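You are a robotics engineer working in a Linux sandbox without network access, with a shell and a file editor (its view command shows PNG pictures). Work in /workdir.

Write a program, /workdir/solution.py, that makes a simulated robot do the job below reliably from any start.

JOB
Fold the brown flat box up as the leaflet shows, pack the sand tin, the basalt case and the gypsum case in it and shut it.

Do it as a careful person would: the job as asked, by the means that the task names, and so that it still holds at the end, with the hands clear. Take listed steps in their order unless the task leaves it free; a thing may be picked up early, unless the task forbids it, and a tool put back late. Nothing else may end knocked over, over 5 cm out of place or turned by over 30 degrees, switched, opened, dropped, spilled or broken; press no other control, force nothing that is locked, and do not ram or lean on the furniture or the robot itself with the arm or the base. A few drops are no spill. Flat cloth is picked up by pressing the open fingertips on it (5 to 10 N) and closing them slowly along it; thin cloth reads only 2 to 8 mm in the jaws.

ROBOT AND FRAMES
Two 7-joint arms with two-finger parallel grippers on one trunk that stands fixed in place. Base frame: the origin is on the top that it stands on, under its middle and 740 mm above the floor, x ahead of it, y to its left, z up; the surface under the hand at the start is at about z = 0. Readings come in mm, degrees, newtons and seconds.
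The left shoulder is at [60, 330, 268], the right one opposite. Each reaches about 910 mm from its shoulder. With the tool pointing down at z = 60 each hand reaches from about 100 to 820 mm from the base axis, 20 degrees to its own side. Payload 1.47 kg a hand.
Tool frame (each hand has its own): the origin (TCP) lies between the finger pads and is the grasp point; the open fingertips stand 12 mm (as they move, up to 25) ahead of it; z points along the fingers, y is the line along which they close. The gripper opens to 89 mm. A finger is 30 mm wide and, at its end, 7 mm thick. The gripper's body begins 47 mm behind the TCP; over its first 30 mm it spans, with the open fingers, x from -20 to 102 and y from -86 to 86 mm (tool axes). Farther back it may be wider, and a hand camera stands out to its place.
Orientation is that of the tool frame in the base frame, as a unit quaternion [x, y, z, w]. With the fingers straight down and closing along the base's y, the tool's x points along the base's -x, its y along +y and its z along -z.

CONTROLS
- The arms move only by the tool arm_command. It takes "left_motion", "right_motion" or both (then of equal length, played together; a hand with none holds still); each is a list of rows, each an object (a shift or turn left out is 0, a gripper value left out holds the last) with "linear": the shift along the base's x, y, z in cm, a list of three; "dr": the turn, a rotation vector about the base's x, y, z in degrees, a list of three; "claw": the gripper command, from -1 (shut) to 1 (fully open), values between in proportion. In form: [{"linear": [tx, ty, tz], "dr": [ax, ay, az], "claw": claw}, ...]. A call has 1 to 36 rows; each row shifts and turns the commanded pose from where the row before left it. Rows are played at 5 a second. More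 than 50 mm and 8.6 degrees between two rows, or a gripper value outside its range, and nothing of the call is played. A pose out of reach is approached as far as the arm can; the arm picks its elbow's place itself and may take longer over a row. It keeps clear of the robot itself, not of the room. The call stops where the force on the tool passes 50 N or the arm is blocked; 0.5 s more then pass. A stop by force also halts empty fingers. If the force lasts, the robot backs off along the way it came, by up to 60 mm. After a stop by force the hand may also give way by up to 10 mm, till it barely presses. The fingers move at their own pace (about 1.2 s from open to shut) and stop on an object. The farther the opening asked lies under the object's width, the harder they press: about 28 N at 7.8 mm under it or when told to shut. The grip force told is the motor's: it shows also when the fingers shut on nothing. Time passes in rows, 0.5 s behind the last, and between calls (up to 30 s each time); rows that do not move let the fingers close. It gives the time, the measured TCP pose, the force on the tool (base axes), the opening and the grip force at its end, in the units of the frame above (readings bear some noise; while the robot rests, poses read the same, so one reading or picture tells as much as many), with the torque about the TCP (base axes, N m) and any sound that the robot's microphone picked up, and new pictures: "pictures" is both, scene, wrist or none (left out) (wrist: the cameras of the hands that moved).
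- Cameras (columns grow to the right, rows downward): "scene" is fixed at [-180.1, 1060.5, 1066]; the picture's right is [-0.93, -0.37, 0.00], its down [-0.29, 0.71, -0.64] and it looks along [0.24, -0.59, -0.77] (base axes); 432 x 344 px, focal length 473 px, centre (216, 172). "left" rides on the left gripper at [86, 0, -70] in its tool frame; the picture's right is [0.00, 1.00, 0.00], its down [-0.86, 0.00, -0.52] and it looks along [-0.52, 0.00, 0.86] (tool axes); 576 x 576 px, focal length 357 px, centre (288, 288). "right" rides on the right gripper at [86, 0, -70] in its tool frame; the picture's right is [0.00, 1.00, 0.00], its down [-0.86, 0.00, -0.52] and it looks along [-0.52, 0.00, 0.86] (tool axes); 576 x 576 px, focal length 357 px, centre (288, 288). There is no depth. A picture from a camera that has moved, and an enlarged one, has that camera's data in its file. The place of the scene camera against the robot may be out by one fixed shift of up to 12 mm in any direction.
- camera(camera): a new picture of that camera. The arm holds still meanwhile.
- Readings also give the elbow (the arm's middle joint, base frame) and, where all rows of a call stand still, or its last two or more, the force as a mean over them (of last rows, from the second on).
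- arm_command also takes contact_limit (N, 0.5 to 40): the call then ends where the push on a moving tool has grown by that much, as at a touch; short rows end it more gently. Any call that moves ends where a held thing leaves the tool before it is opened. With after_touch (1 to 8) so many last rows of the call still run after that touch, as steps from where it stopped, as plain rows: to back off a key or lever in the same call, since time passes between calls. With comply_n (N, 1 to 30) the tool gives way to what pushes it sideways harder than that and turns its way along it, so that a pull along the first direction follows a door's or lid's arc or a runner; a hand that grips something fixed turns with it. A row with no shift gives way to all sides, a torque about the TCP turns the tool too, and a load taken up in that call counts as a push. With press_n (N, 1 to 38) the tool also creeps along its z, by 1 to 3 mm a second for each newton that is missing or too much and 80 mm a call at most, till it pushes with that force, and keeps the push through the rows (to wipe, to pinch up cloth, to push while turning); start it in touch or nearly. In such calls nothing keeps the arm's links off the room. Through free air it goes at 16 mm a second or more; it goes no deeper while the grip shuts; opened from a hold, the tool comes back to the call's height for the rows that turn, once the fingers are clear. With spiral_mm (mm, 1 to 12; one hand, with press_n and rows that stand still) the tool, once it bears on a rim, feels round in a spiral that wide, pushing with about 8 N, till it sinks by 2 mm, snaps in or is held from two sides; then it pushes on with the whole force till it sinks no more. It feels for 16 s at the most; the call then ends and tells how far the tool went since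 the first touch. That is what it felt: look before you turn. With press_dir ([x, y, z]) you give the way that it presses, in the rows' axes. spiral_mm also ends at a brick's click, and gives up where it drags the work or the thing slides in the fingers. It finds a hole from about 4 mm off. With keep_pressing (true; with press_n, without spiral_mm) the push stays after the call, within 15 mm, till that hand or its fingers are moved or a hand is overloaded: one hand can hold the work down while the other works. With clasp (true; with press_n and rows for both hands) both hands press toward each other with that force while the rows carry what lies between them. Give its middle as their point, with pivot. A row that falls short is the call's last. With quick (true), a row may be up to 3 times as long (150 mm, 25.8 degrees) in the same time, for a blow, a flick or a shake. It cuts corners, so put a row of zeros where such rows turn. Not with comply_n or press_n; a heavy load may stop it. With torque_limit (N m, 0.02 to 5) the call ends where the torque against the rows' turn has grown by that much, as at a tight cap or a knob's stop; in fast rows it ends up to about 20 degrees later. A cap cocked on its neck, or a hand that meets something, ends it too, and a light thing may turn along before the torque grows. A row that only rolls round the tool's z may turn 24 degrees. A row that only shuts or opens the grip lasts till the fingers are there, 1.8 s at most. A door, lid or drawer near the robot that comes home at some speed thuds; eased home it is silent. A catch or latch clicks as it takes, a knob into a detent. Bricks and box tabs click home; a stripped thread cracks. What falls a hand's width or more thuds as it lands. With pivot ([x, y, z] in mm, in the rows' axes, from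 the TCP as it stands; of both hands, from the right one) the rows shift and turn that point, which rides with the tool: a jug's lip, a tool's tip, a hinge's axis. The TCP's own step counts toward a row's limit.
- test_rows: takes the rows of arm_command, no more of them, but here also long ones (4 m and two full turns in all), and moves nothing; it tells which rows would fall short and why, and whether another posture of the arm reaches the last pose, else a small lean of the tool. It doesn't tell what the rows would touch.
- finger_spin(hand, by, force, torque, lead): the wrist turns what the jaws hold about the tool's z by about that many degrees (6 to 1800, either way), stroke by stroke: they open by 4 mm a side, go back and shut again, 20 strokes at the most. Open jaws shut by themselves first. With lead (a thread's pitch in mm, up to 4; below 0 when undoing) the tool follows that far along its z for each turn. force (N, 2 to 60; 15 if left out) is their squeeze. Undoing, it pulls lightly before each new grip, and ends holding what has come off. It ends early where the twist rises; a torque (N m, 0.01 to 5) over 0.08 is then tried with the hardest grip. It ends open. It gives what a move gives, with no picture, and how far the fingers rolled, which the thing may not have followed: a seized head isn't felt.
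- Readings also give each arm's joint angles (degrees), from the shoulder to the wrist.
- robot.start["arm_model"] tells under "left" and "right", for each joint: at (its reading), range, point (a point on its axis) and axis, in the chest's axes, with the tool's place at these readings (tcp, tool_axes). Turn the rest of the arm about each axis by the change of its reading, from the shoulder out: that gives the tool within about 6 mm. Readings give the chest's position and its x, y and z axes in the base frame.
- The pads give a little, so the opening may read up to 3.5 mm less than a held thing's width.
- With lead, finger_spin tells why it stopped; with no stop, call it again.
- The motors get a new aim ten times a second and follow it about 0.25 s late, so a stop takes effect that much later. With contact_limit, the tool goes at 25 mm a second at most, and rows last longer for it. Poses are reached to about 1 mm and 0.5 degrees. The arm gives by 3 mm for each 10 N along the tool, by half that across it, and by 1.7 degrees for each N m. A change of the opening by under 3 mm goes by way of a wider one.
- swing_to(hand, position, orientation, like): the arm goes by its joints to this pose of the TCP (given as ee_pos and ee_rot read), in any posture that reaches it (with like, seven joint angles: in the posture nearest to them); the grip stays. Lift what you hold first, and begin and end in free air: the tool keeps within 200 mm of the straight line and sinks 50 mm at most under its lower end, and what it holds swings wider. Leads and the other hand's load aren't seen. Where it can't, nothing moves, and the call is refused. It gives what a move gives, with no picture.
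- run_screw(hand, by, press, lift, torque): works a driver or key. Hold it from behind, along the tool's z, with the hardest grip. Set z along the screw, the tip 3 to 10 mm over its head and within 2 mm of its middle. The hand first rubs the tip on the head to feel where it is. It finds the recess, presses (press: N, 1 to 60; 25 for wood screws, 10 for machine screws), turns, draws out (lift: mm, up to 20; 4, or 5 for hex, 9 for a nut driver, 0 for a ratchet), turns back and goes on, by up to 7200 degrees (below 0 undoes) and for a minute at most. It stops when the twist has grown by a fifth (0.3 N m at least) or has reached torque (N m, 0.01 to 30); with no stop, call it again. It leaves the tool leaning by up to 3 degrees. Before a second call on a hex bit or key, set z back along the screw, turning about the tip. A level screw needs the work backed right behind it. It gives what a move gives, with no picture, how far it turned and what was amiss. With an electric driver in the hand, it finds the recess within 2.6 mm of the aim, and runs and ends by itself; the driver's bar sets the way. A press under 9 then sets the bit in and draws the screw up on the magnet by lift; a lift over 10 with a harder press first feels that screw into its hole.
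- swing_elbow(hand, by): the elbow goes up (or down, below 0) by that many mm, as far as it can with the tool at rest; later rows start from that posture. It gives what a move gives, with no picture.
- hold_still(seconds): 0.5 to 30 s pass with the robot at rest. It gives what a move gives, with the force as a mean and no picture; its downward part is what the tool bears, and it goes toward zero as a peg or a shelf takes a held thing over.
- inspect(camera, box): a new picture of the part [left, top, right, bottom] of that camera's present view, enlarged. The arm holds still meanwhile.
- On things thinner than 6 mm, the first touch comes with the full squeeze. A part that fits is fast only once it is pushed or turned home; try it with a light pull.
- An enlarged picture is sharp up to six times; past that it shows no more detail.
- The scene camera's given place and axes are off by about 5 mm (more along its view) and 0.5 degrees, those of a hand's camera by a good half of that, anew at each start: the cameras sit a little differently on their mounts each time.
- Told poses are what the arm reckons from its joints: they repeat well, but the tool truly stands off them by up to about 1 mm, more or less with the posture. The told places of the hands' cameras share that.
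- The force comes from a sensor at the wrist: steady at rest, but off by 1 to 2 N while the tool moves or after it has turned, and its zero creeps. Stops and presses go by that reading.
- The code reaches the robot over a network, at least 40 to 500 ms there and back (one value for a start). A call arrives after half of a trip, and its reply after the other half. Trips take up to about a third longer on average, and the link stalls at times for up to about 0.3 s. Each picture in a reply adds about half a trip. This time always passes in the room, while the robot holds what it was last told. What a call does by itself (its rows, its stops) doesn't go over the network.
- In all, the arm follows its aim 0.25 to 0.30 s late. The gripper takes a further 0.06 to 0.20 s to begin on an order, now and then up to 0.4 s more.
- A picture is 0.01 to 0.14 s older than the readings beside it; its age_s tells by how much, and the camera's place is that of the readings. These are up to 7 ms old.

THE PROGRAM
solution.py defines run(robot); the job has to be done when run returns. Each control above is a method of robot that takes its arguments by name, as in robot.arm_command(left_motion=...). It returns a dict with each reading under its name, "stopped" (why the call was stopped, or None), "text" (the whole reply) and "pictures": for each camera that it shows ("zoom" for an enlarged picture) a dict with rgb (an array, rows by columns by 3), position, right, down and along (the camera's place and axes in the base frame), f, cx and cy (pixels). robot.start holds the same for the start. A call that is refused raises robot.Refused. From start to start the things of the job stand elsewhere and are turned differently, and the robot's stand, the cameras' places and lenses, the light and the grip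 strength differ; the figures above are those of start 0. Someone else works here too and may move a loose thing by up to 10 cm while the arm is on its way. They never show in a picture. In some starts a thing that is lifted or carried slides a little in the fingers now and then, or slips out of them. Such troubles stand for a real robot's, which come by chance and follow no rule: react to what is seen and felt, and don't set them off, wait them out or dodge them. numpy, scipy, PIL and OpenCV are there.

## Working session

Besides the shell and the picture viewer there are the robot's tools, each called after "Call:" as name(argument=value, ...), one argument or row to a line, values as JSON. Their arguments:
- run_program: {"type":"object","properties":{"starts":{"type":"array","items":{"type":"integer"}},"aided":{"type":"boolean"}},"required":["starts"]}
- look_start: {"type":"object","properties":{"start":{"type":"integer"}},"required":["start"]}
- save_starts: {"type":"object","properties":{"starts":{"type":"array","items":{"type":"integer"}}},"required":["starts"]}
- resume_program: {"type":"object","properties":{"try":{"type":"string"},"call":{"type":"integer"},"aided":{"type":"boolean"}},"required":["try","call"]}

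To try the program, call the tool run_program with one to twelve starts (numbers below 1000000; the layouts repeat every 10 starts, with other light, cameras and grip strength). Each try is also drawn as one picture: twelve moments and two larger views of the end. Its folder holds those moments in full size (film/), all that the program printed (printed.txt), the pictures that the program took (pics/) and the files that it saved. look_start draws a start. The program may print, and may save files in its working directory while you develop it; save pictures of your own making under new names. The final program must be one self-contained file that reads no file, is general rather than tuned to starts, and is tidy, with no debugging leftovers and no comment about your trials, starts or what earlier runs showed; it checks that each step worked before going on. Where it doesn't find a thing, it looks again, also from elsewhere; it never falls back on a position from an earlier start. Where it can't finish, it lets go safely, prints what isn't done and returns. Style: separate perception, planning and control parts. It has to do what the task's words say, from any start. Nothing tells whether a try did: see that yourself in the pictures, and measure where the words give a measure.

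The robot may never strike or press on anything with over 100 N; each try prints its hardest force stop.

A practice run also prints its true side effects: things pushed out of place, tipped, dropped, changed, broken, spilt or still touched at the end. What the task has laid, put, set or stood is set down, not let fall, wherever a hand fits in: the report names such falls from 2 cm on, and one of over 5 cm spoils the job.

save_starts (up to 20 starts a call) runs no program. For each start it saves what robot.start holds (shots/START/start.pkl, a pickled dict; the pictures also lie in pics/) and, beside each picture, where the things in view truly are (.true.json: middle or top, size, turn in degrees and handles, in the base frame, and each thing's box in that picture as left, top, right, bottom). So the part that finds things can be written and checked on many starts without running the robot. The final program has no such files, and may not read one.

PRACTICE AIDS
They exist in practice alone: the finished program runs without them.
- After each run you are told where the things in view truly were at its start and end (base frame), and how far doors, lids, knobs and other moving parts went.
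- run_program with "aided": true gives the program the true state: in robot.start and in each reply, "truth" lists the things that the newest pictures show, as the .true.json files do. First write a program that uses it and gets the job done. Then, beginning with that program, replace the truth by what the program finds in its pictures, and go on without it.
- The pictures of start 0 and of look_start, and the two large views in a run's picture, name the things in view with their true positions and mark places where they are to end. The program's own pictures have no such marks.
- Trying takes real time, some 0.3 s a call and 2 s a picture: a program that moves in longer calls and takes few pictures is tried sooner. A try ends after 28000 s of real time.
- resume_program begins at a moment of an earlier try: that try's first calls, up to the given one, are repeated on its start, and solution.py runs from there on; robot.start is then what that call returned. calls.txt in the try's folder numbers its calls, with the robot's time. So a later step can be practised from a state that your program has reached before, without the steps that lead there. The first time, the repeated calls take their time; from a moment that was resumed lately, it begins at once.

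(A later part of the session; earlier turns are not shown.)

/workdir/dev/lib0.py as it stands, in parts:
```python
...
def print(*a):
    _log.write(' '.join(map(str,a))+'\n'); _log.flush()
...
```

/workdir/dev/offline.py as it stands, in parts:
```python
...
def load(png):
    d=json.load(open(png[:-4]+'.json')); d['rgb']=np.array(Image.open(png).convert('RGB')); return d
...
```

```bash
cd /workdir && for f in e8 e9 e10 e11 e12 e13_clasp; do echo "#### $f"; cat dev/$f.py; done; echo; cat dev/offline.py dev/t1.py dev/t2.py dev/last.sh dev/mont.py
```

```text
#### e8
def run(robot):
    g,B=setup(robot)
    g.go(left=(g.pose('left')[0]+Z*35,None),quiet=True); g.sync('left')
    hold(g,'left',B.tip([-25,62,3],down(90),0),32,z=0)
    nudge(g,'right',B,1,-70,0); nudge(g,'right',B,-1,-75,0)
    P=Panel(g,'right',B,(10,-146),(0,-1),50,-90)
    P.lift(18,50); P.shot('rest')
    P=Panel(g,'right',B,(10,-96.4),(0,-1),97,-90)
    P.up(9)
    c0=(-3.5,51)
    P.go([P.arc(r,a,off=4,ft=5,c0=c0,lam=0,back=b) for r,a,b in ((38,115,0),(38,135,0),(38,145,0),(42,155,2),(42,165,10))],'roll',step=2.5); P.shot(165)
    P.go([P.arc(r,a,off=4,ft=5,c0=c0,lam=0,back=b) for r,a,b in ((42,175,20),(33,185,30),(33,200,30))],'roll',step=2.5); P.shot(200)
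    for aa in ((215,230),(240,250),(260,),(267,),(274,),(282,)):
        P.go([P.arc(33,a,off=4,ft=9,c0=c0,lam=0,back=30) for a in aa],'roll',step=2.5); P.shot(aa[-1])
    P.go([P.at(-60,18,0),P.at(-60,80,0)],step=10); P.shot('end')
#### e9
def run(robot):
    g,B=setup(robot)
    g.go(left=[(g.pose('left')[0]+Z*130,None),((260,200,170),None)],quiet=True); g.sync('left')
    hold(g,'right',B.tip([0,-93,51],down(0),0),28,z=0); look(g)
    unhold(g,'right'); look(g)
    B=carry(g,'right',B,Frame((215,-140),0),(60,-93),0); rise(g,'right',80)
    swing(g,'left',(200,200,160),down(-60)); swing(g,'left',(80,110,160),down(180)); swing(g,'right',(270,100,160),down(0))
    hold(g,'right',B.tip([55,245,3],down(0),0),32)
    P=Panel(g,'left',B,(-87.5,250),(-1,0),38.8,180)
    P.lift(20,50); P.shot('rest'); P.up(22); B=P.over(118,0.5,0); P.shot('done')
    unhold(g,'right',60); travel(g,110,right=(B.p(150,250,110),down(0)))
    hold(g,'left',B.tip([-50,250,3],down(180),0),32)
    P=Panel(g,'right',B,(87.5,250),(1,0),38.8,0)
    P.lift(20,50); P.shot('rest'); P.up(22); B=P.over(118,0.5,0); P.shot('done')
    unhold(g,'left',140); travel(g,110,right=(B.p(100,100,110),down(0)))
    swing(g,'left',(200,200,160),down(-60)); swing(g,'left',(255,250,160),down(90))
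    hold(g,'right',B.tip([30,175,3],down(-60),0),32)
    P=Panel(g,'left',B,(40,328.5),(0,1),39,90)
    P.lift(20,50); P.shot('rest'); P.up(22); B=P.over(150,20,0); P.shot('done')
    unhold(g,'right',150)
    travel(g,170,left=((330,350,170),down(90)))
    h='right'
    for c,to,hd in (((270,-380),(42,38),0),((-152,-270),(-42,38),0),((-100,-180),(0,-35),0)):
        if c[0]<0: swing(g,h,(40,-100,200),down(100))
        swing(g,h,(c[0],c[1],170),down(azim(h,c)))
        travel(g,130,right=([c[0],c[1],26],down(azim(h,c)),claw(70)))
        g.go(right=(None,None,claw(42)),pad=3,tag='grip'); rise(g,h,150)
        if c[0]<0: swing(g,h,(40,-100,200),down(100))
        swing(g,h,B.p(*to,170),B.R*down(hd))
        travel(g,130,right=(B.p(*to,45),B.R*down(hd)))
        g.go(right=(B.p(*to,29.5),None),step=5,quiet=True)
        g.go(right=(None,None,claw(62)),pad=2,quiet=True); rise(g,h,140)
    B=truth_frame(look(g))
    shot=lambda t:zoom(g,B.p(0,60,80),170,t)
    travel(g,140,right=(B.p(60,-93,140),B.R*down(0),claw(30)))
    swing(g,'left',(230,190,190),down(0))
    W=lambda z,c:(B.p(60,-93,z+25),B.R*down(0),c)
    g.go(right=W(60,claw(30)),quiet=True); g.go(right=W(14,claw(30)),step=6,quiet=True); g.go(right=W(14,-1),pad=2,tag='grip')
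    P=Panel(g,'left',B,(15,96.5),(0,1),233,90)
    def F(a,z,c):
        T=Rot.from_euler('x',a,degrees=True); L=Rot.from_euler('x',-a*.4,degrees=True)
        return (B.p(np.array([15,96.5,1.5])+T.apply(np.array([0,232.5,0])+L.apply([0,0,z+25]))),B.R*T*L*down(0),c)
    P.go([F(0,50,claw(30))]); P.go([F(0,14,claw(30))],step=6); P.go([F(0,14,-1)],'grip',pad=2)
    P.go([F(a,14,-1) for a in np.linspace(0,42,9)],'raise',step=10); shot(42)
    P.go([F(a,14,-1) for a in np.linspace(42,8,6)],'back',step=12); P.go([F(8,14,claw(30))],pad=2); P.go([F(8,55,claw(30))],step=10); shot('rest')
    travel(g,0,left=P.at(245,120,3)); P.go([P.at(242,15,3)],step=15); P.go([P.at(240,5,3)],step=4)
    P.go([P.arc(230,a,lam=l,sl=s,ft=1.2) for a,l,s in ((5,3,15),(12,8,22),(18,12,26),(25,15,28),(35,15,30),(45,15,32))],'up',step=6); shot(45)
    P.go([P.arc(230,a,lam=l,sl=s,ft=1.2) for a,l,s in ((55,15,35),(65,12,38),(78,6,40),(90,0,40))],'up',step=8); shot(90)
    A=lambda a,r=150,**k:P.arc(r,a,lam=0,c0=(0,50),ft=1.3,**k)
    P.go([A(100),A(110),A(120),A(125)],'roll',step=8); robot.hold_still(seconds=15); shot(125)
    P.go([A(a) for a in (110,90,75,60)]+[P.at(90,260,0)],step=12); shot('rest')
    g.go(right=W(14,claw(24)),pad=2,quiet=True); g.go(right=[W(60,claw(24)),(B.p(120,-100,300),None)],step=25,quiet=True); shot('free')
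#### e10
def run(robot):
    g,B=setup(robot)
    shot=lambda t:zoom(g,B.p(0,60,80),170,t)
    travel(g,140,right=(B.p(60,-93,140),B.R*down(0),claw(30)))
    swing(g,'left',(230,190,190),down(0))
    W=lambda z,c:(B.p(60,-93,z+25),B.R*down(0),c)
    g.go(right=W(60,claw(30)),quiet=True); g.go(right=W(14,claw(30)),step=6,quiet=True); g.go(right=W(14,-1),pad=2,tag='grip')
    P=Panel(g,'left',B,(15,96.5),(0,1),233,90)
    def F(a,z,c):
        T=Rot.from_euler('x',a,degrees=True); L=Rot.from_euler('x',5-a*.4,degrees=True)
        return (B.p(np.array([15,96.5,1.5])+T.apply(np.array([0,232.5,0])+L.apply([0,0,z+25]))),B.R*T*L*down(0),c)
    P.go([F(0,50,claw(30))]); P.go([F(0,14,claw(30))],step=6); P.go([F(0,14,-1)],'grip',pad=2)
    P.go([F(a,14,-1) for a in np.linspace(0,42,9)],'raise',step=10); shot(42)
    P.go([F(a,14,-1) for a in np.linspace(42,15,6)],'back',step=12); P.go([F(15,14,claw(30))],pad=2); P.go([F(15,55,claw(30))],step=10); shot('rest')
    travel(g,0,left=P.at(245,120,3)); P.go([P.at(242,15,3)],step=15); P.go([P.at(240,5,3)],step=4)
    P.go([P.arc(230,a,lam=l,sl=s,ft=1.2) for a,l,s in ((5,3,15),(12,8,22),(18,12,26),(25,15,28),(35,15,30),(45,15,32))],'up',step=6); shot(45)
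    P.go([P.arc(230,a,lam=l,sl=s,ft=1.2) for a,l,s in ((55,15,35),(65,12,38),(78,6,40),(90,0,40))],'up',step=8); shot(90)
    A=lambda a,r=150,**k:P.arc(r,a,lam=0,c0=(0,50),ft=1.3,**k)
    P.go([A(100),A(110),A(120)],'roll',step=8); shot(120)
    g.go(right=W(14,claw(24)),pad=2,quiet=True); g.go(right=[W(60,claw(24)),(B.p(120,-170,120),None),(B.p(220,-130,120),None)],step=15,quiet=True); shot('free')
    for aa in ((130,140),(150,),(160,),(165,),(169,),(173,),(177,),(180,)):
        P.go([A(a) for a in aa],'roll',step=5); shot(aa[-1])
#### e11
def run(robot):
    g,B=setup(robot)
    shot=lambda t:zoom(g,B.p(0,0,50),130,t)
    P=Panel(g,'left',B,(0,96.5),(0,1),233,90)
    A=lambda a,r=115,f=2.5:P.arc(r,a,lam=0,c0=(0,50),ft=f)
    Q=Panel(g,'right',B,(50,0),(0,-1),0,-90)
    travel(g,150,right=Q.at(130,140,12))
    travel(g,190,left=((140,-60,190),down(180))); swing(g,'left',(210,-120,240),down(90))
    travel(g,0,left=A(150)); P.go([A(160)],step=5)
    travel(g,0,right=Q.at(120,70,12)); Q.go([Q.at(102,60,12)],step=5); shot('guide')
    P.go([A(165)],step=5); Q.go([Q.at(85,60,12)],'push',step=3); shot('push')
    P.go([A(170,f=3)],'in',step=3); shot('in')
    Q.go([Q.at(130,70,12),(B.p(100,-250,150),down(-45))],step=20)
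    for aa in ((174,),(177,),(180,),(181,)):
        P.go([A(a,f=4) for a in aa],'roll',step=3); shot(aa[-1])
    robot.hold_still(seconds=15)
    P.go([A(175),A(160),A(140)],'off',step=5); shot('off')
    for k in range(3): robot.hold_still(seconds=30); shot('later')
#### e12
import json
def run(robot):
    g,B=setup(robot)
    print(B.c,B.yaw,g.pose('left')[0],g.pose('right')[0])
    rise(g,'left',120); rise(g,'right',120)
    swing(g,'left',(300,560,250),down(45))
    g.go(right=(None,None,1))
    for v,z in ((-170,140),(0,140),(120,140),(250,140),(330,140),(100,420)):
        swing(g,'right',B.p(20,v,z+40),down(0))
        r=robot.camera(camera='right')
        if z<200: robot.inspect(camera='right',box=[108,0,468,360])
    json.dump(r['truth'],open('truth.json','w'))
#### e13_clasp
def run(robot):
    g,B=setup(robot)
    shot=lambda t:zoom(g,B.p(0,30,80),150,t)
    def C(su,bw,l,u=89,n=0,dv=0,dz=0,d=140,hh=18):
        a,t=np.radians(bw),np.radians(bw+l)
        p=[su*u,96.5+48.5*np.cos(a)+d*np.cos(t)-hh*np.sin(t)+dv,1.5+48.5*np.sin(a)+d*np.sin(t)+hh*np.cos(t)+dz]
        return loaded(g,'right' if su>0 else 'left',peg(B,p,(-su,0),0 if su>0 else 180,4),B.R.apply([-su*n,0,0]))
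    def both(L,tag='',**k): g.go(left=[C(-1,*a) for a in L],right=[C(1,*a) for a in L],tag=tag,quiet=not tag,**k)
    swing(g,'left',(150,30,330),down(-30)); swing(g,'left',(80,55,330),down(180))
    swing(g,'right',(350,55,330),down(0))
    travel(g,0,left=C(-1,41,16,120,0,0,70),right=C(1,41,16,120,0,0,70))
    both([(41,16,120)],step=15); both([(41,16,89,3),(41,16,89,8)],'clasp',step=3); shot('clasp')
    both([(bw,l,89,8) for bw,l in ((53,17),(65,19),(77,22),(90,25))],step=6); shot(115)
    both([(90,l,89,8,-5) for l in (32,40)],'go',step=5); shot(130)
    both([(90,l,89,8,-5) for l in (47,55)],'go',step=4); shot(145)
    both([(90,l,89,8,-5) for l in (64,73)],'go',step=4); shot(163)
    robot.hold_still(seconds=10)
    both([(90,73,100,0,-5)],step=3); shot('off')
    both([(90,73,110,0,-5,90)],step=20); shot('off')

import glob,json,pickle,time,sys,os
from PIL import Image
src=''.join(open(f).read() for f in sorted(glob.glob('/workdir/src/*.py')))
open('/tmp/sol.py','w').write(src); sys.path.insert(0,'/tmp')
from sol import *
np.set_printoptions(suppress=True,linewidth=200,precision=1)
START=pickle.load(open('/workdir/shots/2/start.pkl','rb'))
ARMS={h:Arm(h,START) for h in HANDS}
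CAM=np.array([[0,1,0],[-.857,0,-.515],[-.515,0,.857]]).T
def load(png):
    d=json.load(open(png[:-4]+'.json')); d['rgb']=np.array(Image.open(png).convert('RGB')); return d
def tcp(d):
    A=np.stack([d['right'],d['down'],d['along']],1)@CAM.T
    return np.array(d['position'])-A@[86,0,-70],A
def views_of(run,gap=89,sel=None,mounts=None):
    out=[]
    for f in sorted(glob.glob(f'/workdir/runs/{run}/pics/*t.png')):
        if sel and not sel(int(os.path.basename(f).split('_')[0])): continue
        h='left' if f.endswith('left.png') else 'right'; d=load(f)
        balls=[MAST_BALLS]+[a.column for a in ARMS.values()]
        for k in HANDS:
            g=f.replace(h,k)
            if os.path.exists(g):
                p,A=tcp(load(g)); b=np.c_[ARMS[k].balls(p[None],A[None],gap)[0][0],BALL_RADII]
                balls.append(b[:6] if k==h else b)
        v=View(d,h,gap,np.concatenate(balls),mounts[h] if mounts else np.zeros(6)); v.file=f; out.append(v)
    return out
def truth(s):
    T={}
    for k in (s%10,s%10+10):
        for x in glob.glob(f'/workdir/shots/{k}/pics/*.true.json'):
            d=json.load(open(x))
            for t in (d if isinstance(d,list) else d.get('things',d)): T.setdefault(t['name'],t)
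    return T
def draw(view,box,reach=4,scale=1.5):
    im=np.clip(view.rgb*190,0,255).astype(np.uint8); im[~view.clear]//=2
    im=cv2.resize(im,None,fx=scale,fy=scale); c=Contour(view,box,reach)
    fr=box.frames()
    for n,o in OUTLINES.items():
        cv2.polylines(im,[np.rint(((view.project(o@fr[n][0].T+fr[n][1])+.5)*scale-.5)*8).astype(np.int32)],True,(0,0,255),1,cv2.LINE_AA,3)
    for p,m in zip(c.seen,c.misses(box)): cv2.circle(im,tuple(int(x) for x in np.rint((p+.5)*scale-.5)),1,(0,255,0) if abs(m)<1 else (255,0,0),-1)
    return im
def sheet(ims,cols=3,out='/workdir/pics/m.png'):
    ims=ims+[ims[0]*0]*(-len(ims)%cols)
    Image.fromarray(np.vstack([np.hstack(ims[i:i+cols]) for i in range(0,len(ims),cols)])).save(out)
from offline import *
for s in map(int,sys.argv[1:]):
    t0=time.time(); V=views_of(f'050_start{s}'); T=truth(s); b=T['brown flat box']
    m=card_middle(V); r=np.arange(-120,121,20)
    pl=search_place(V[::1],FLAT,np.array([(m[0]+dx+70*sin(a),m[1]+dy-70*cos(a),a) for a in range(0,360,8) for dx in r[3:-3] for dy in r[3:-3]]))
    pl=search_place(V,FLAT,pl.array+grid(range(-20,21,5),range(-20,21,5),range(-6,7,2)))
    t1=time.time(); box=fit_box(V,Box(pl,FLAT)); a0=agreement(V,box); mounts={h:np.zeros(6) for h in HANDS}; box=fit_box(V,box,mounts=mounts)
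    res=np.concatenate([Contour(v,box,3).misses(box) for v in V])
    print(s,b['centre'][:2],b['yaw'],pl.array,box.place.array,'agree %.2f %.2f'%(a0,agreement(V,box)),'res %.2f %.2f'%(np.median(res),np.median(abs(res))),mounts['left'],mounts['right'])
    t2=time.time()
    for n,S in SAMPLES.items():
        p=find_sample(V,S); print('   ',n[:6],p and (p.array-[*T[n]['centre'][:2],T[n]['yaw']] if n in T else p.array),end='')
    t3=time.time(); L=find_leaflet(V); tb=find_table(V,L)
    print('\n    leaf',L and (L.normals[0].round(2).tolist(),L.offsets, round(L.offsets[0]/norm(L.normals[0,:2]))),T.get('box leaflet',{}).get('centre'),'table',bearing(tb.normals[0]).round(1),tb.offsets,np.diff([t0,t1,t2,t3,time.time()]))
sheet([draw(v,box,scale=1.1) for v in (V[3],V[8],V[9])])
from offline import *
LAY={0:((269,303,173),(100,551,0),(302,534,-99),(-1,476,-138),(515,279,-91),(630,65,795,395)),
1:((97,167,4),(22,-116,0),(232,-152,60),(121,-150,87),(-222,188,93),(310,385,750,440)),
2:((127,-156,176),(253,82,0),(144,137,160),(148,239,36),(420,-145,-85),(630,60,395,795)),
3:((132,162,1),(191,-115,0),(180,-216,-114),(45,-111,-90),(-200,190,90),(328,365,750,440)),
4:((160,-158,-177),(330,105,0),(28,143,-15),(178,167,160),(456,-292,-92),(630,60,395,795)),
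5:((163,-128,172),(197,151,0),(345,206,99),(327,106,52),(403,-230,-94),(630,60,395,795)),
6:((211,-211,-178),(123,71,0),(247,237,125),(256,53,83),(470,-92,-89),(630,60,395,795)),
7:((111,-160,-178),(62,203,0),(92,103,75),(172,257,-92),(438,-207,-78),(630,60,395,795)),
8:((246,-167,-179),(15,203,0),(39,102,2),(172,249,-56),(483,-230,-93),(630,60,395,795)),
9:((171,-103,170),(74,223,0),(176,193,-54),(189,303,-170),(476,-150,-89),(630,60,495,695))}
def make_room(s):
    room=Room(START); L=LAY[s]; x,y,a=L[4]; f=vec(cos(a-90),sin(a-90)); c=vec(x,y); al=np.cross(UP,f); n=f*.86+UP*.51; foot=c@f+101
    room.leaflet=Solid(np.array([n,-f,al,-al,UP]),np.array([foot*.86,200-foot,c@al+222,-c@al+222,270]))
    room.table=Solid(np.array([[1,0,0],[-1,0,0],[0,1,0],[0,-1,0.]]),np.array(L[5],float)); return room
def short(st): return st.kind.split('_')[0][:4]+':'+''.join(w[0] for w in st.panel.split())
if __name__=='__main__':
  for s in map(int,sys.argv[1:]):
    t0=time.time(); room=make_room(s); box=Box(Place(*LAY[s][0]),FLAT); P=Planner(room,box.place.yaw)
    try: legs=P.itinerary(box,steps_left(FLAT))
    except Setback as e:
        print(s,e,[(short(k),int(np.isfinite(v).sum())) for k,v in P.chart.steps.items()]); continue
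    t1=time.time(); at=box.place; out=''
    for l in legs:
        if l.place!=at: out+=f'\n   -> {l.place.array}'; at=l.place
        C=Chart(room,l.place.array[None]); c,ch=C.hands(l.step); out+=f' {short(l.step)}({ch[0].hand[0]},{c[0]:.0f},{C.cost(l.step,l.angles)[0]-c[0]:.0f})'
    cl=P.claimed_ground(box,legs); items=dict(zip(SAMPLES,(Place(*p) for p in LAY[s][1:4])))
    for n in items:
        d=cl.query(items[n].array[:2])[0]; out+=f'\n     {n} d={d:.0f}'
        oth={k:p for k,p in items.items() if k!=n}
        sp=P.free_spots(cl,oth.values()); goals=np.concatenate([np.c_[sp,np.full(len(sp),a)] for a in range(0,360,45)])
        r=P.transfer(SAMPLES[n],items[n],0,goals,0,cKDTree(np.concatenate([p.point(SAMPLES[k].corners) for k,p in oth.items()])))
        if r: out+=f' spots={len(sp)} {r[0]} lean={np.degrees(np.arccos(-r[1].axes[2,2])):.0f} w={r[2]} {r[3].array}'; items[n]=r[3]
        else: out+=' NONE'
    print(s,len(P.chart.places),'%.0f+%.0f s'%(t1-t0,time.time()-t1),out)
#!/bin/bash
# usage: last.sh [cols] [width] [glob]
cd /workdir; D=$(ls -d runs/* | tail -1); echo $D
cut -c1-${W:-330} $D/log.txt | tail -${N:-80}
python3 dev/mont.py pics/m.png ${1:-4} ${2:-440} "$D/pics/${3:-*zoom.png}"
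import sys,glob
from PIL import Image
out=sys.argv[1]; cols=int(sys.argv[2]); w=int(sys.argv[3]); fs=[f for a in sys.argv[4:] for f in sorted(glob.glob(a))]
ims=[Image.open(f).convert('RGB') for f in fs]
ims=[i.resize((w,int(i.height*w/i.width)),Image.LANCZOS) for i in ims]
h=max(i.height for i in ims)
W=Image.new('RGB',(w*cols,h*((len(ims)+cols-1)//cols)))
from PIL import ImageDraw
for k,i in enumerate(ims):
    ImageDraw.Draw(i).text((3,3),fs[k].split('/')[-1][:-4],fill=(255,255,0))
    W.paste(i,(w*(k%cols),h*(k//cols)))
W.save(out); print(len(ims),W.size)
```

```bash
cd /workdir && cat dev/e14.py; ls runs | tail -30; ls runs/050_start0 runs/050_start0/pics | head -50; head -20 runs/050_start0/calls.txt
```

```text
import json
def polar(h,p,R):
    a=azim(h,p); return np.array([a,np.linalg.norm(np.array(p)[:2]-SH[h]),p[2],wrap(split(R)[1]-a)])
def unpolar(h,c):
    a=np.radians(c[0]); return (np.array([SH[h][0]+c[1]*np.cos(a),SH[h][1]+c[1]*np.sin(a),c[2]]),down(c[0]+c[3]))
def sweep(g,gap=None,n=None,**goals):
    P={}
    C={h:(polar(h,*g.cmd[h]),polar(h,v[:3],down(v[3]))) for h,v in goals.items()}
    n=n or int(max(max(abs(b[0]-a[0]),abs(b[0]+b[3]-a[0]-a[3])) for a,b in C.values())/16+1)
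    for h,(a,b) in C.items(): P[h]=[unpolar(h,a+(b-a)*s)+(gap,) for s in np.linspace(0,1,n+1)[1:]]
    r=g.go(quiet=True,**P)
    for h in goals: g.sync(h)
    return r
def run(robot):
    g=Rig(robot); B=truth_frame(robot.start)
    Q=lambda:print(g.last['t'],[np.round(g.last[h+'_joint angles']).astype(int).tolist() for h in SH])
    g.go(quiet=True,**{h:((g.cmd[h][0][0],g.cmd[h][0][1],420),None) for h in SH})
    def pics():
        Q()
        g.last=robot.arm_command(left_motion=[{}],right_motion=[{}],pictures='wrist')
    for x,y,z,hd in ((290,150,400,180),(290,230,400,180),(280,430,400,-135),(340,200,440,0),(340,430,440,-20)):
        sweep(g,left=(x,y,z,hd),right=(x,-y,z,-hd)); pics()
    rng=np.random.default_rng(int(robot.start['pictures']['scene']['rgb'].sum()))
    data=[]
    def rec(h):
        r=g.last; data.append(dict(h=h,q={k:r[k+'_joint angles'] for k in SH},p={k:r[k+'_ee_pos'] for k in SH},R={k:r[k+'_ee_rot'] for k in SH},gap={k:r[k+'_finger_gap'] for k in SH},notes=g.notes,stopped=r['stopped'],t=r['t'],miss=miss))
        json.dump(data,open('data.json','w'))
    famB=abs(B.yaw)<90
    def ok(h,p,hd): 
        c=polar(h,p,down(hd)); return 215<c[1]<690 and abs(c[3])<165
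    if famB:
        while g.last['t']<520:
            sweep(g,gap=-1,left=(330,260,250,0),right=(330,-260,250,0))
            for h,s in (('left',1),('right',-1)):
                if abs(g.last[h+'_joint angles'][2])>15: swing(g,h,(330,s*260,250),down(0))
            while 1:
                c=np.array([rng.uniform(190,270),rng.uniform(-170,170)]); a=np.radians(rng.uniform(-25,205)); d=115*np.array([np.cos(a),np.sin(a)])
                T={'left':np.r_[c+d,rng.choice([70,90,130]),rng.uniform(-180,180)],'right':np.r_[c-d,rng.choice([70,90,130]),rng.uniform(-180,180)]}
                if all(ok(h,T[h][:3],T[h][3]) and T[h][0]>140 for h in T): break
            sweep(g,**T); Q()
            for k in range(5):
                h=rng.choice(list(SH)); o='left' if h=='right' else 'right'
                p=g.pose(h)[0]; d=g.pose(o)[0]-p; d[2]=0; D=np.linalg.norm(d); d/=D
                t=p+d*(D-40); g.go(quiet=True,**{h:(t,None)}); miss=float(np.linalg.norm(g.pose(h)[0]-t)); g.sync(h); rec(h)
                p=g.pose(h)[0]; hd0=split(g.pose(h)[1])[1]
                for _ in range(20):
                    t=p-d*70+np.cross(Z,d)*rng.uniform(-70,70); t[2]=rng.choice([70,90,130]); hd=hd0+rng.uniform(-35,35)
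                    if ok(h,t,hd) and t[0]>130 and abs(polar(h,t,down(hd))[3]-polar(h,p,down(hd0))[3])<90: g.go(quiet=True,**{h:(t,down(hd))}); g.sync(h); break
    else:
        while g.last['t']<400:
            sweep(g,gap=-1,left=(280,300,400,0),right=(280,-300,400,0))
            h=rng.choice(list(SH)); s=1 if h=='left' else -1
            if abs(g.last[h+'_joint angles'][2])>15: swing(g,h,(280,s*300,400),down(0))
            sweep(g,**{h:(170,s*100,380,0)})
            for k in range(5):
                while 1:
                    goal=np.array([[0,0],[0,0],[0,0],[60,-s*330]][rng.integers(4)],float)
                    a=np.radians(rng.uniform(-100,100)); t=np.r_[goal+185*np.array([np.cos(a),np.sin(a)]),rng.choice([55,55,75,110,160,220])]; hd=rng.uniform(-180,180)
                    if ok(h,t,hd) and np.linalg.norm(t[:2])>150 and t[0]<190: break
                sweep(g,**{h:(180,t[1]*.8,t[2],hd)}); sweep(g,**{h:np.r_[t,hd]})
                p=g.pose(h)[0]; t=np.r_[goal+(p[:2]-goal)*.3,p[2]]
                g.go(quiet=True,**{h:(t,None)}); miss=float(np.linalg.norm(g.pose(h)[0]-t)); g.sync(h); rec(h)
                g.go(quiet=True,**{h:[(p,None),((180,p[1]*.8,p[2]),None)]}); g.sync(h)
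            sweep(g,**{h:(170,s*100,380,0)})
032_start51
033_start51
034_start51
035_start51
036_start51
037_start51
038_start51
039_start51
040_start51
041_start51
042_start51
043_start51
044_start51
045_start51
046_start51
047_start51
048_start51
049_start51
050_start0
050_start1
050_start11
050_start13
050_start2
050_start3
050_start4
050_start5
050_start6
050_start7
050_start8
050_start9
runs/050_start0:
calls.txt
data.json
film
film.png
log.txt
pics
printed.txt
solution.py

runs/050_start0/pics:
000_left.json
000_left.png
000_right.json
000_right.png
000_scene.json
000_scene.png
005_left.json
005_left.png
005_right.json
005_right.png
008_left.json
008_left.png
008_right.json
008_right.png
010_left.json
010_left.png
010_right.json
010_right.png
013_left.json
013_left.png
013_right.json
013_right.png
015_left.json
015_left.png
015_right.json
015_right.png
1 1.4 s arm_command
2 9.4 s arm_command
3 12.1 s arm_command
4 13.0 s arm_command
5 14.5 s arm_command
6 15.4 s arm_command
7 17.7 s arm_command
8 18.6 s arm_command
9 23.1 s arm_command
10 24.0 s arm_command
11 26.2 s arm_command
12 27.2 s arm_command
13 29.0 s arm_command
14 31.4 s arm_command
15 36.2 s arm_command
16 38.3 s arm_command
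17 39.9 s arm_command
18 41.8 s arm_command
19 43.7 s arm_command
20 44.6 s arm_command
```

View /workdir/start0/pics/000_scene.png

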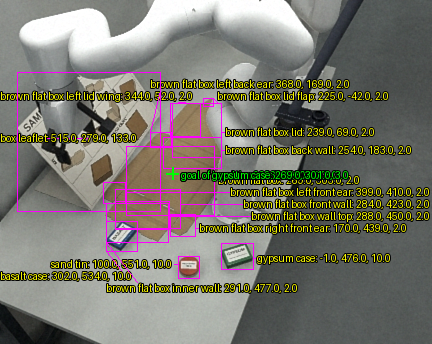

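```bash
cd /workdir && python3 dev/mont.py pics/m.png 4 420 "runs/050_start0/pics/0*t.png" && ls pics | head -30; python3 - <<'E'
import pickle
s=pickle.load(open('/workdir/shots/2/start.pkl','rb'))
print(s.keys()); print(s['text'][:900])
E
cat runs/049_start51/printed.txt | tail -5; python3 -c "
import json,glob
d=json.load(open(glob.glob('/workdir/shots/2/pics/*scene.true.json')[0]))
d=d if isinstance(d,list) else d.get('things',d)
for t in d: print({k:v for k,v in t.items() if k not in('box',)})
" | cut -c1-260
```

```text
12 (1680, 1260)
leaf.png
m.png
ortho.png
scenes.png
scenes2.png
dict_keys(['stopped', 'text', 't', 'left_ee_pos', 'left_ee_rot', 'left_force', 'left_moment', 'left_finger_gap', 'left_grasp_force', 'left_joint angles', 'left_elbow', 'right_ee_pos', 'right_ee_rot', 'right_force', 'right_moment', 'right_finger_gap', 'right_grasp_force', 'right_joint angles', 'right_elbow', 'chest position', 'chest axes', 'pictures', 'arm_model'])
t: 0.0
left_ee_pos: [410.9, 213.2, 313.3]
left_ee_rot: [-0.001, 1.0, 0.0, 0.0]
left_force: [0.0, 0.0, 0.0]
left_moment: [0.0, 0.0, 0.0]
left_finger_gap: 88.8
left_grasp_force: 0.0
left_joint angles: [37.6, -22.2, -15.8, 123.9, -6.0, 77.6, -155.8]
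left_elbow: [17.9, 380.0, 558.1]
right_ee_pos: [371.7, -124.8, 338.3]
right_ee_rot: [-0.001, 1.0, 0.0, 0.001]
right_force: [0.0, 0.0, 0.0]
right_moment: [0.0, 0.0, 0.0]
right_finger_gap: 88.8
right_grasp_force: 0.1
right_joint angles: [61.2, -22.6, -22.4, 119.2, -8.6, 81.8, -138.5]
right_elbow: [45.0, -399.0, 557.0]
chest position: [-0.0, 0.0, 268.0]
chest axes: [[1.0, 0.0004, 0.0], [-0.0004, 1.0, 0.0], [0.0, 0.0, 1.0]]
{'name': 'brown flat box', 'centre': [127.0, -156.0, 2.0], 'size': [183.0, 193.0, 3.0], 'yaw': 176.0, 'tilt': 0, 'foot_top_z': [0.0, 3.0]}
{'name': 'sand tin', 'centre': [253.0, 82.0, 10.0], 'size': [53.0, 53.0, 20.0], 'yaw': -75.0, 'tilt': 0, 'foot_top_z': [0.0, 20.0]}
{'name': 'brown flat box inside', 'top': [127.0, -158.0, 3.0], 'size': [156.0, 156.0], 'yaw': 176.0}
{'name': 'basalt case', 'centre': [144.0, 137.0, 10.0], 'size': [70.0, 48.0, 20.0], 'yaw': 160.0, 'tilt': 0, 'foot_top_z': [0.0, 20.0]}
{'name': 'gypsum case', 'centre': [148.0, 239.0, 10.0], 'size': [70.0, 48.0, 20.0], 'yaw': 36.0, 'tilt': 0, 'foot_top_z': [0.0, 20.0]}
{'name': 'box leaflet', 'centre': [420.0, -145.0, 133.0], 'size': [420.0, 193.0, 265.0], 'yaw': -85.0, 'tilt': 0, 'foot_top_z': [0.0, 265.0]}
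{'name': 'brown flat box left side', 'centre': [242.0, -165.0, 2.0], 'moves': 'turns', 'axis': [-0.07, -1.0, 0.0], 'pivot': [218.0, -163.0, 2.0], 'now': 0.0, 'shut_open': [90.0, 0.0]}
{'name': 'brown flat box left front ear', 'centre': [251.0, -43.0, 2.0], 'handles': [[243.0, -19.0, 2.0]], 'moves': 'turns', 'axis': [1.0, -0.07, 0.0], 'pivot': [250.0, -72.0, 2.0], 'now': -0.0, 'shut_open': [90.0, 0.0]}
{'name': 'brown flat box left back ear', 'centre': [233.0, -285.0, 2.0], 'handles': [[222.0, -304.0, 2.0]], 'moves': 'turns', 'axis': [-1.0, 0.07, 0.0], 'pivot': [236.0, -258.0, 2.0], 'now': 0.0, 'shut_open': [90.0, 0.0]}
{'name': 'brown flat box front wall', 'centre': [136.0, -36.0, 2.0], 'moves': 'turns', 'axis': [1.0, -0.07, 0.0], 'pivot': [134.0, -60.0, 2.0], 'now': -0.0, 'shut_open': [90.0, 0.0]}
{'name': 'brown flat box wall top', 'centre': [138.0, -9.0, 2.0], 'moves': 'turns', 'axis': [1.0, -0.07, 0.0], 'pivot': [138.0, -12.0, 2.0], 'now': -0.0, 'shut_open': [90.0, 0.0]}
{'name': 'brown flat box inner wall', 'centre': [140.0, 18.0, 2.0], 'handles': [[141.0, 34.0, 2.0]], 'moves': 'turns', 'axis': [1.0, -0.07, 0.0], 'pivot': [138.0, -5.0, 2.0], 'now': 0.0, 'shut_open': [90.0, 0.0]}
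{'name': 'brown flat box back wall', 'centre': [118.0, -277.0, 2.0], 'moves': 'turns', 'axis': [-1.0, 0.07, 0.0], 'pivot': [120.0, -253.0, 2.0], 'now': -0.0, 'shut_open': [90.0, 0.0]}
```

View /workdir/pics/leaf.png

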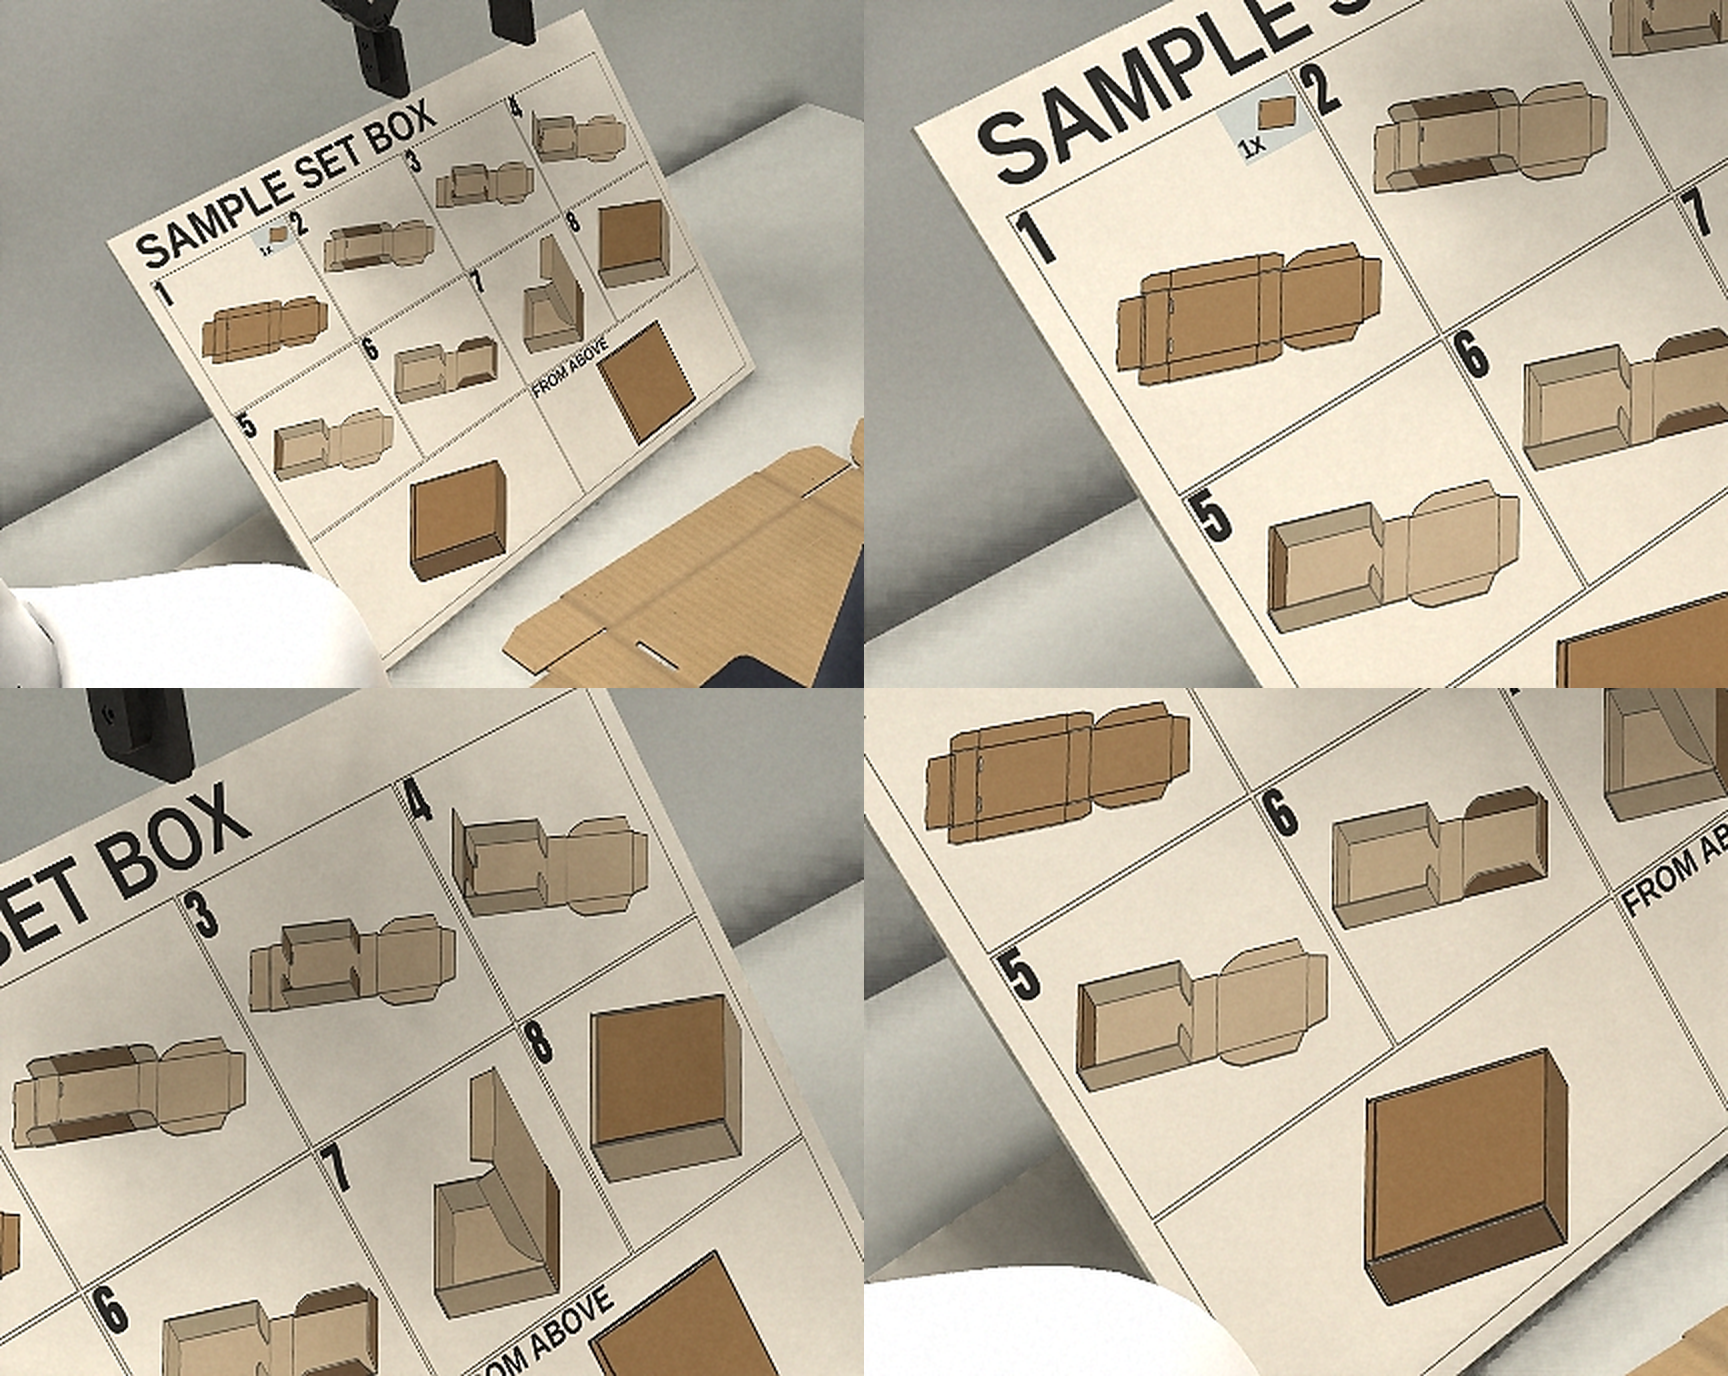

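View /workdir/pics/m.png

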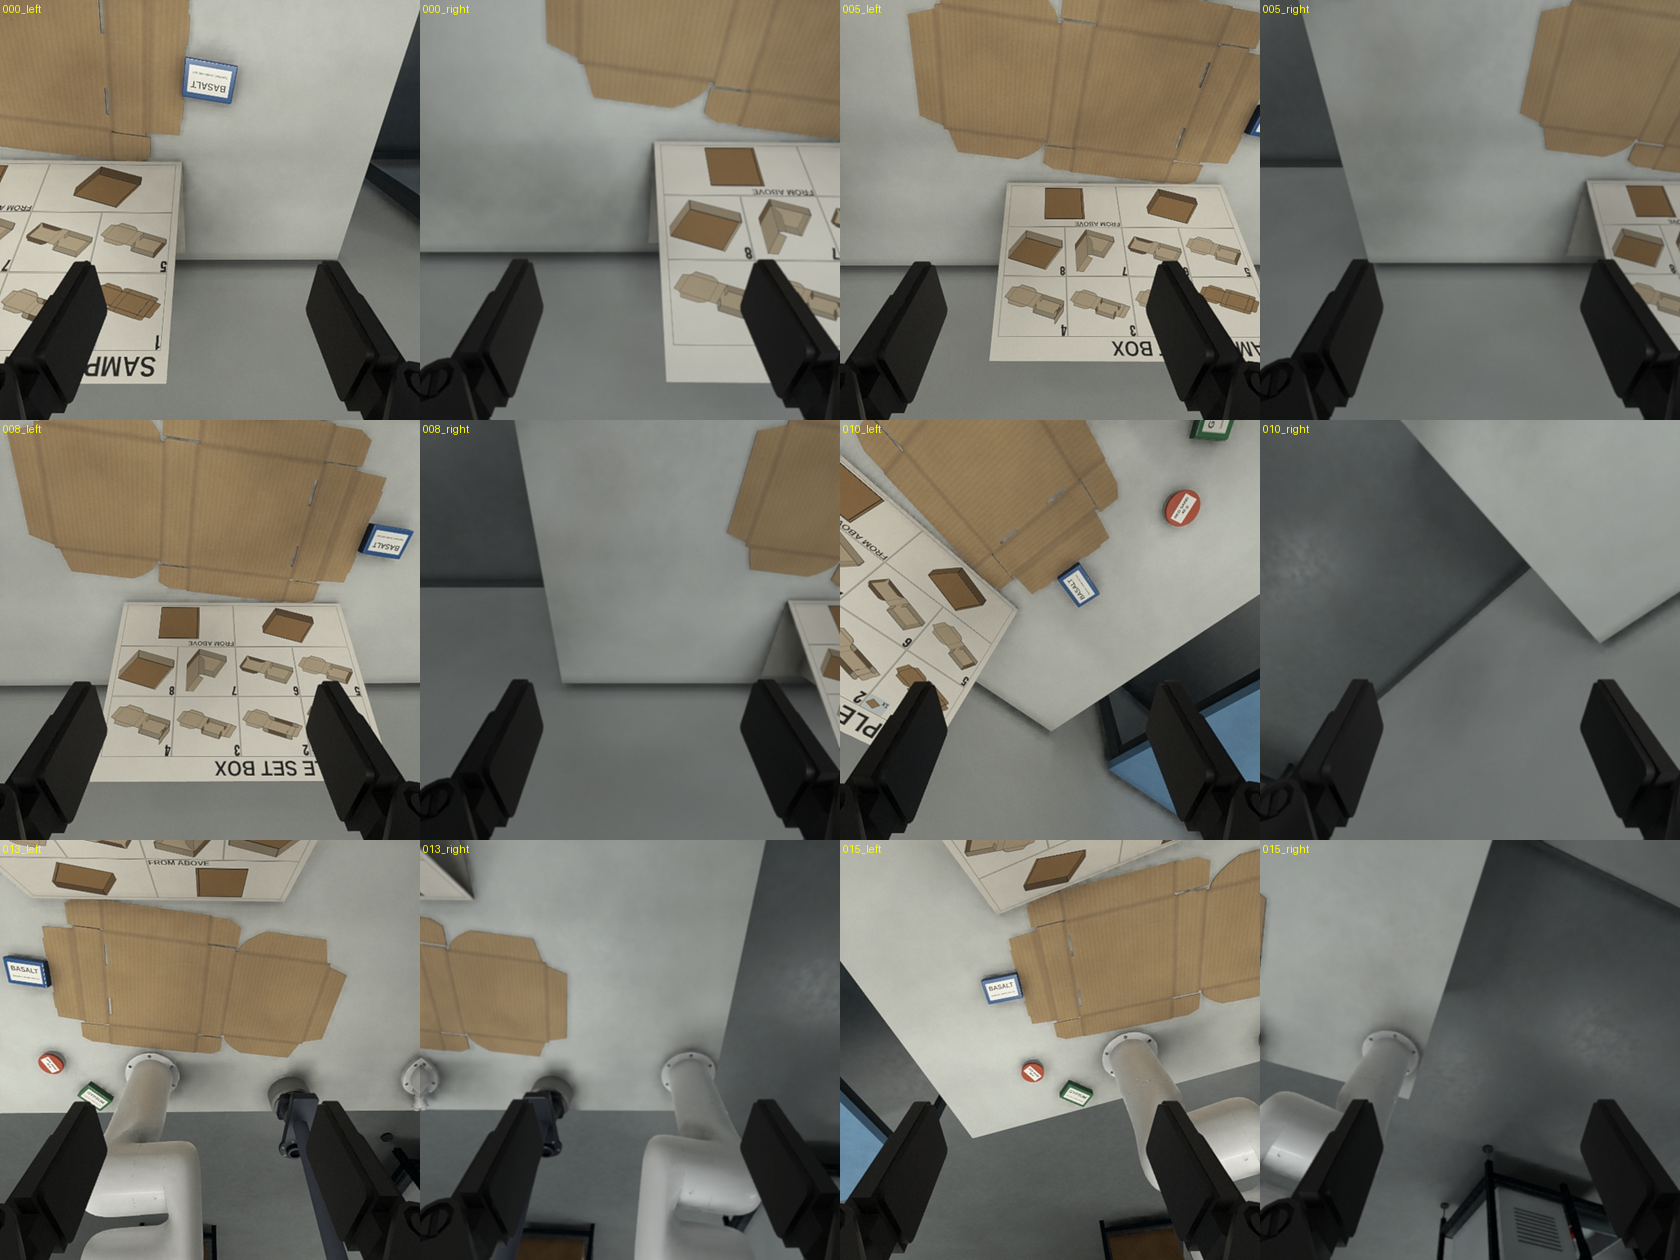

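```bash
cd /workdir && for f in e5 e6 e7; do echo "#### $f"; cat dev/$f.py; done; for r in 028 029 030 031 032 033 034 035 036 037 038; do echo "== $r $(grep -c click runs/${r}_*/log.txt) $(head -c 100 runs/${r}_*/calls.txt | head -1)"; done
```

```text
#### e5
def run(robot):
    g=Rig(robot); g.brief=0
    travel(g,left=([380,430,300],down(0),-1),right=([330,-130,250],down(45),-1))
    def test(h,a,b,hd,tag=''):
        pts=via(g,h,(a,down(hd)),200)+[(np.array(b,float),down(hd))]
        cur=g.cmd[h]; rows=[]
        for w in pts:
            rows.append({'linear':((w[0]-cur[0])/10).tolist(),'dr':(w[1]*cur[1].inv()).as_rotvec(degrees=True).tolist()}); cur=w
        r=robot.test_rows(**{h+'_motion':rows})
        print(h,a,b,hd,tag,'|',r['text'].replace('\n',' / '))
    for z in (25,60,120,200):
        for hd in (0,90,180):
            test('right',[250,0,z],[0,0,z],hd)
    for hd in (0,90,-60):
        test('right',[250,140,25],[-50,140,25],hd)
        test('right',[250,90,25],[-50,90,25],hd)
        test('right',[250,-100,25],[-50,-100,25],hd)
    for z in (25,80,200):
      for hd in (0,90,170):
        test('right',[400,-330,z],[100,-330,z],hd)
    for hd in (0,90):
        test('right',[250,200,25],[60,330,25],hd)
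    travel(g,left=([250,60,60],down(0),-1))
    for hd in (0,90,-90):
        test('right',[250,-160,60],[250,60,60],hd,'other hand')
#### e6
def run(robot):
    g,B=setup(robot)
    swing(g,'right',[300,-400,200],down(0)); swing(g,'left',[280,200,200],down(0))
    h='left'
    for gap,lam,hd,n,step in ((0,0,90,18,6),(0,6,90,18,6),(70,0,90,18,6),(70,0,0,18,6),(89,0,90,18,6),(40,0,90,18,6),(70,6,90,18,6),(70,0,90,8,6),(70,0,90,18,12),(0,6,90,8,6)):
        for k in (0,1):
            d=np.array([0,1. if B.c[1]<-20 else -1.,0])
            R=lean(down(hd),(0,1),lam)
            P=B.tip([10,200,3+15*np.sin(np.radians(lam))],R,gap)
            travel(g,0,**{h:(P[0]+[0,0,3],P[1],P[2])}); g.go(**{h:(P[0]+[0,0,3],P[1],P[2])},pad=2,quiet=True)
            g.go(**{h:[(P[0]-Z,P[1]),]},step=1.5,quiet=True)
            g.go(**{h:loaded(g,h,P,-n*Z)},step=4,quiet=True)
            p0=g.pose(h)[0]
            r=g.go(**{h:loaded(g,h,(P[0]+d*100,P[1]),n*(.38*d-Z))},step=step,quiet=True); m=g.pose(h)[0]-p0
            unhold(g,h,20); B2=truth_frame(g.robot.camera(camera='scene'))
            print(gap,lam,hd,n,step,'F',r[h+'_force'],'gap',r[h+'_finger_gap'],'hand',np.round(m,1),'box',np.round(B2.c-B.c)[:2],round(B2.yaw-B.yaw,1)); B=B2
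#### e7
import json
def run(robot):
    g,B=setup(robot)
    T={t['name']:t for t in look(g)['truth']}
    h='right'
    for n,to in (('basalt case',(270,-380)),('gypsum case',(-150,-270)),('sand tin',(-100,-180))):
        t=T[n]; c=t['centre']; a=azim(h,c)
        hd=min((t['yaw'],t['yaw']+180),key=lambda x:abs(wrap(x-a))) if 'tin' not in n else 90+90
        if 'tin' in n: hd=45
        travel(g,120,right=([c[0],c[1],26],down(hd),claw(70)))
        g.go(right=(None,None,claw(42)),pad=3,tag='grip')
        travel(g,120,right=([to[0],to[1],26.5],down(azim(h,to))))
        g.go(right=(None,None,claw(65)),pad=2,quiet=True); rise(g,h,60)
    data=[]
    for P in ((90,-140),(270,-150),(280,0),(250,150),(250,300)):
        z=24.4+(3 if P[1]>-60 else 0)
        travel(g,120,right=([P[0],P[1],z+3],down(azim(h,P)),-1))
        a=np.radians(azim(h,P)); er=np.array([np.cos(a),np.sin(a),0]); et=np.array([-er[1],er[0],0])
        p0=np.array([P[0],P[1],z])
        for d in ((0,0,3),(0,0,-3),(-3,0,-6),(-6,0,-6),(-6,0,-9),(-6,2,-9),(-6,-2,-9),(0,0,3)):
            r=g.go(right=(p0+er*d[0]+et*d[1]+Z*d[2],None),step=3,pad=2,quiet=True)
            data.append(dict(q=r[h+'_joint angles'],F=r[h+'_force'],M=r[h+'_moment'],p=r[h+'_ee_pos'],cmd=g.cmd[h][0].tolist(),rot=r[h+'_ee_rot']))
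            F=np.array(r[h+'_force']); e=np.array(r[h+'_ee_pos'])-g.cmd[h][0]
            print(P,d,'F',np.round([F@er,F@et,F[2]],1),'e',np.round([e@er,e@et,e[2]],1))
    json.dump(data,open('comp.json','w'))
    travel(g,120,right=([200,-100,150],down(0),-1))
== 028 0 1 3.1 s arm_command
== 029 0 1 3.1 s arm_command
== 030 0 1 3.1 s arm_command
== 031 0 1 3.1 s arm_command
== 032 0 1 3.1 s arm_command
== 033 0 1 3.1 s arm_command
== 034 0 1 3.1 s arm_command
== 035 0 1 3.1 s arm_command
== 036 0 1 3.1 s arm_command
== 037 2 1 3.1 s arm_command
== 038 0 1 3.1 s arm_command
```

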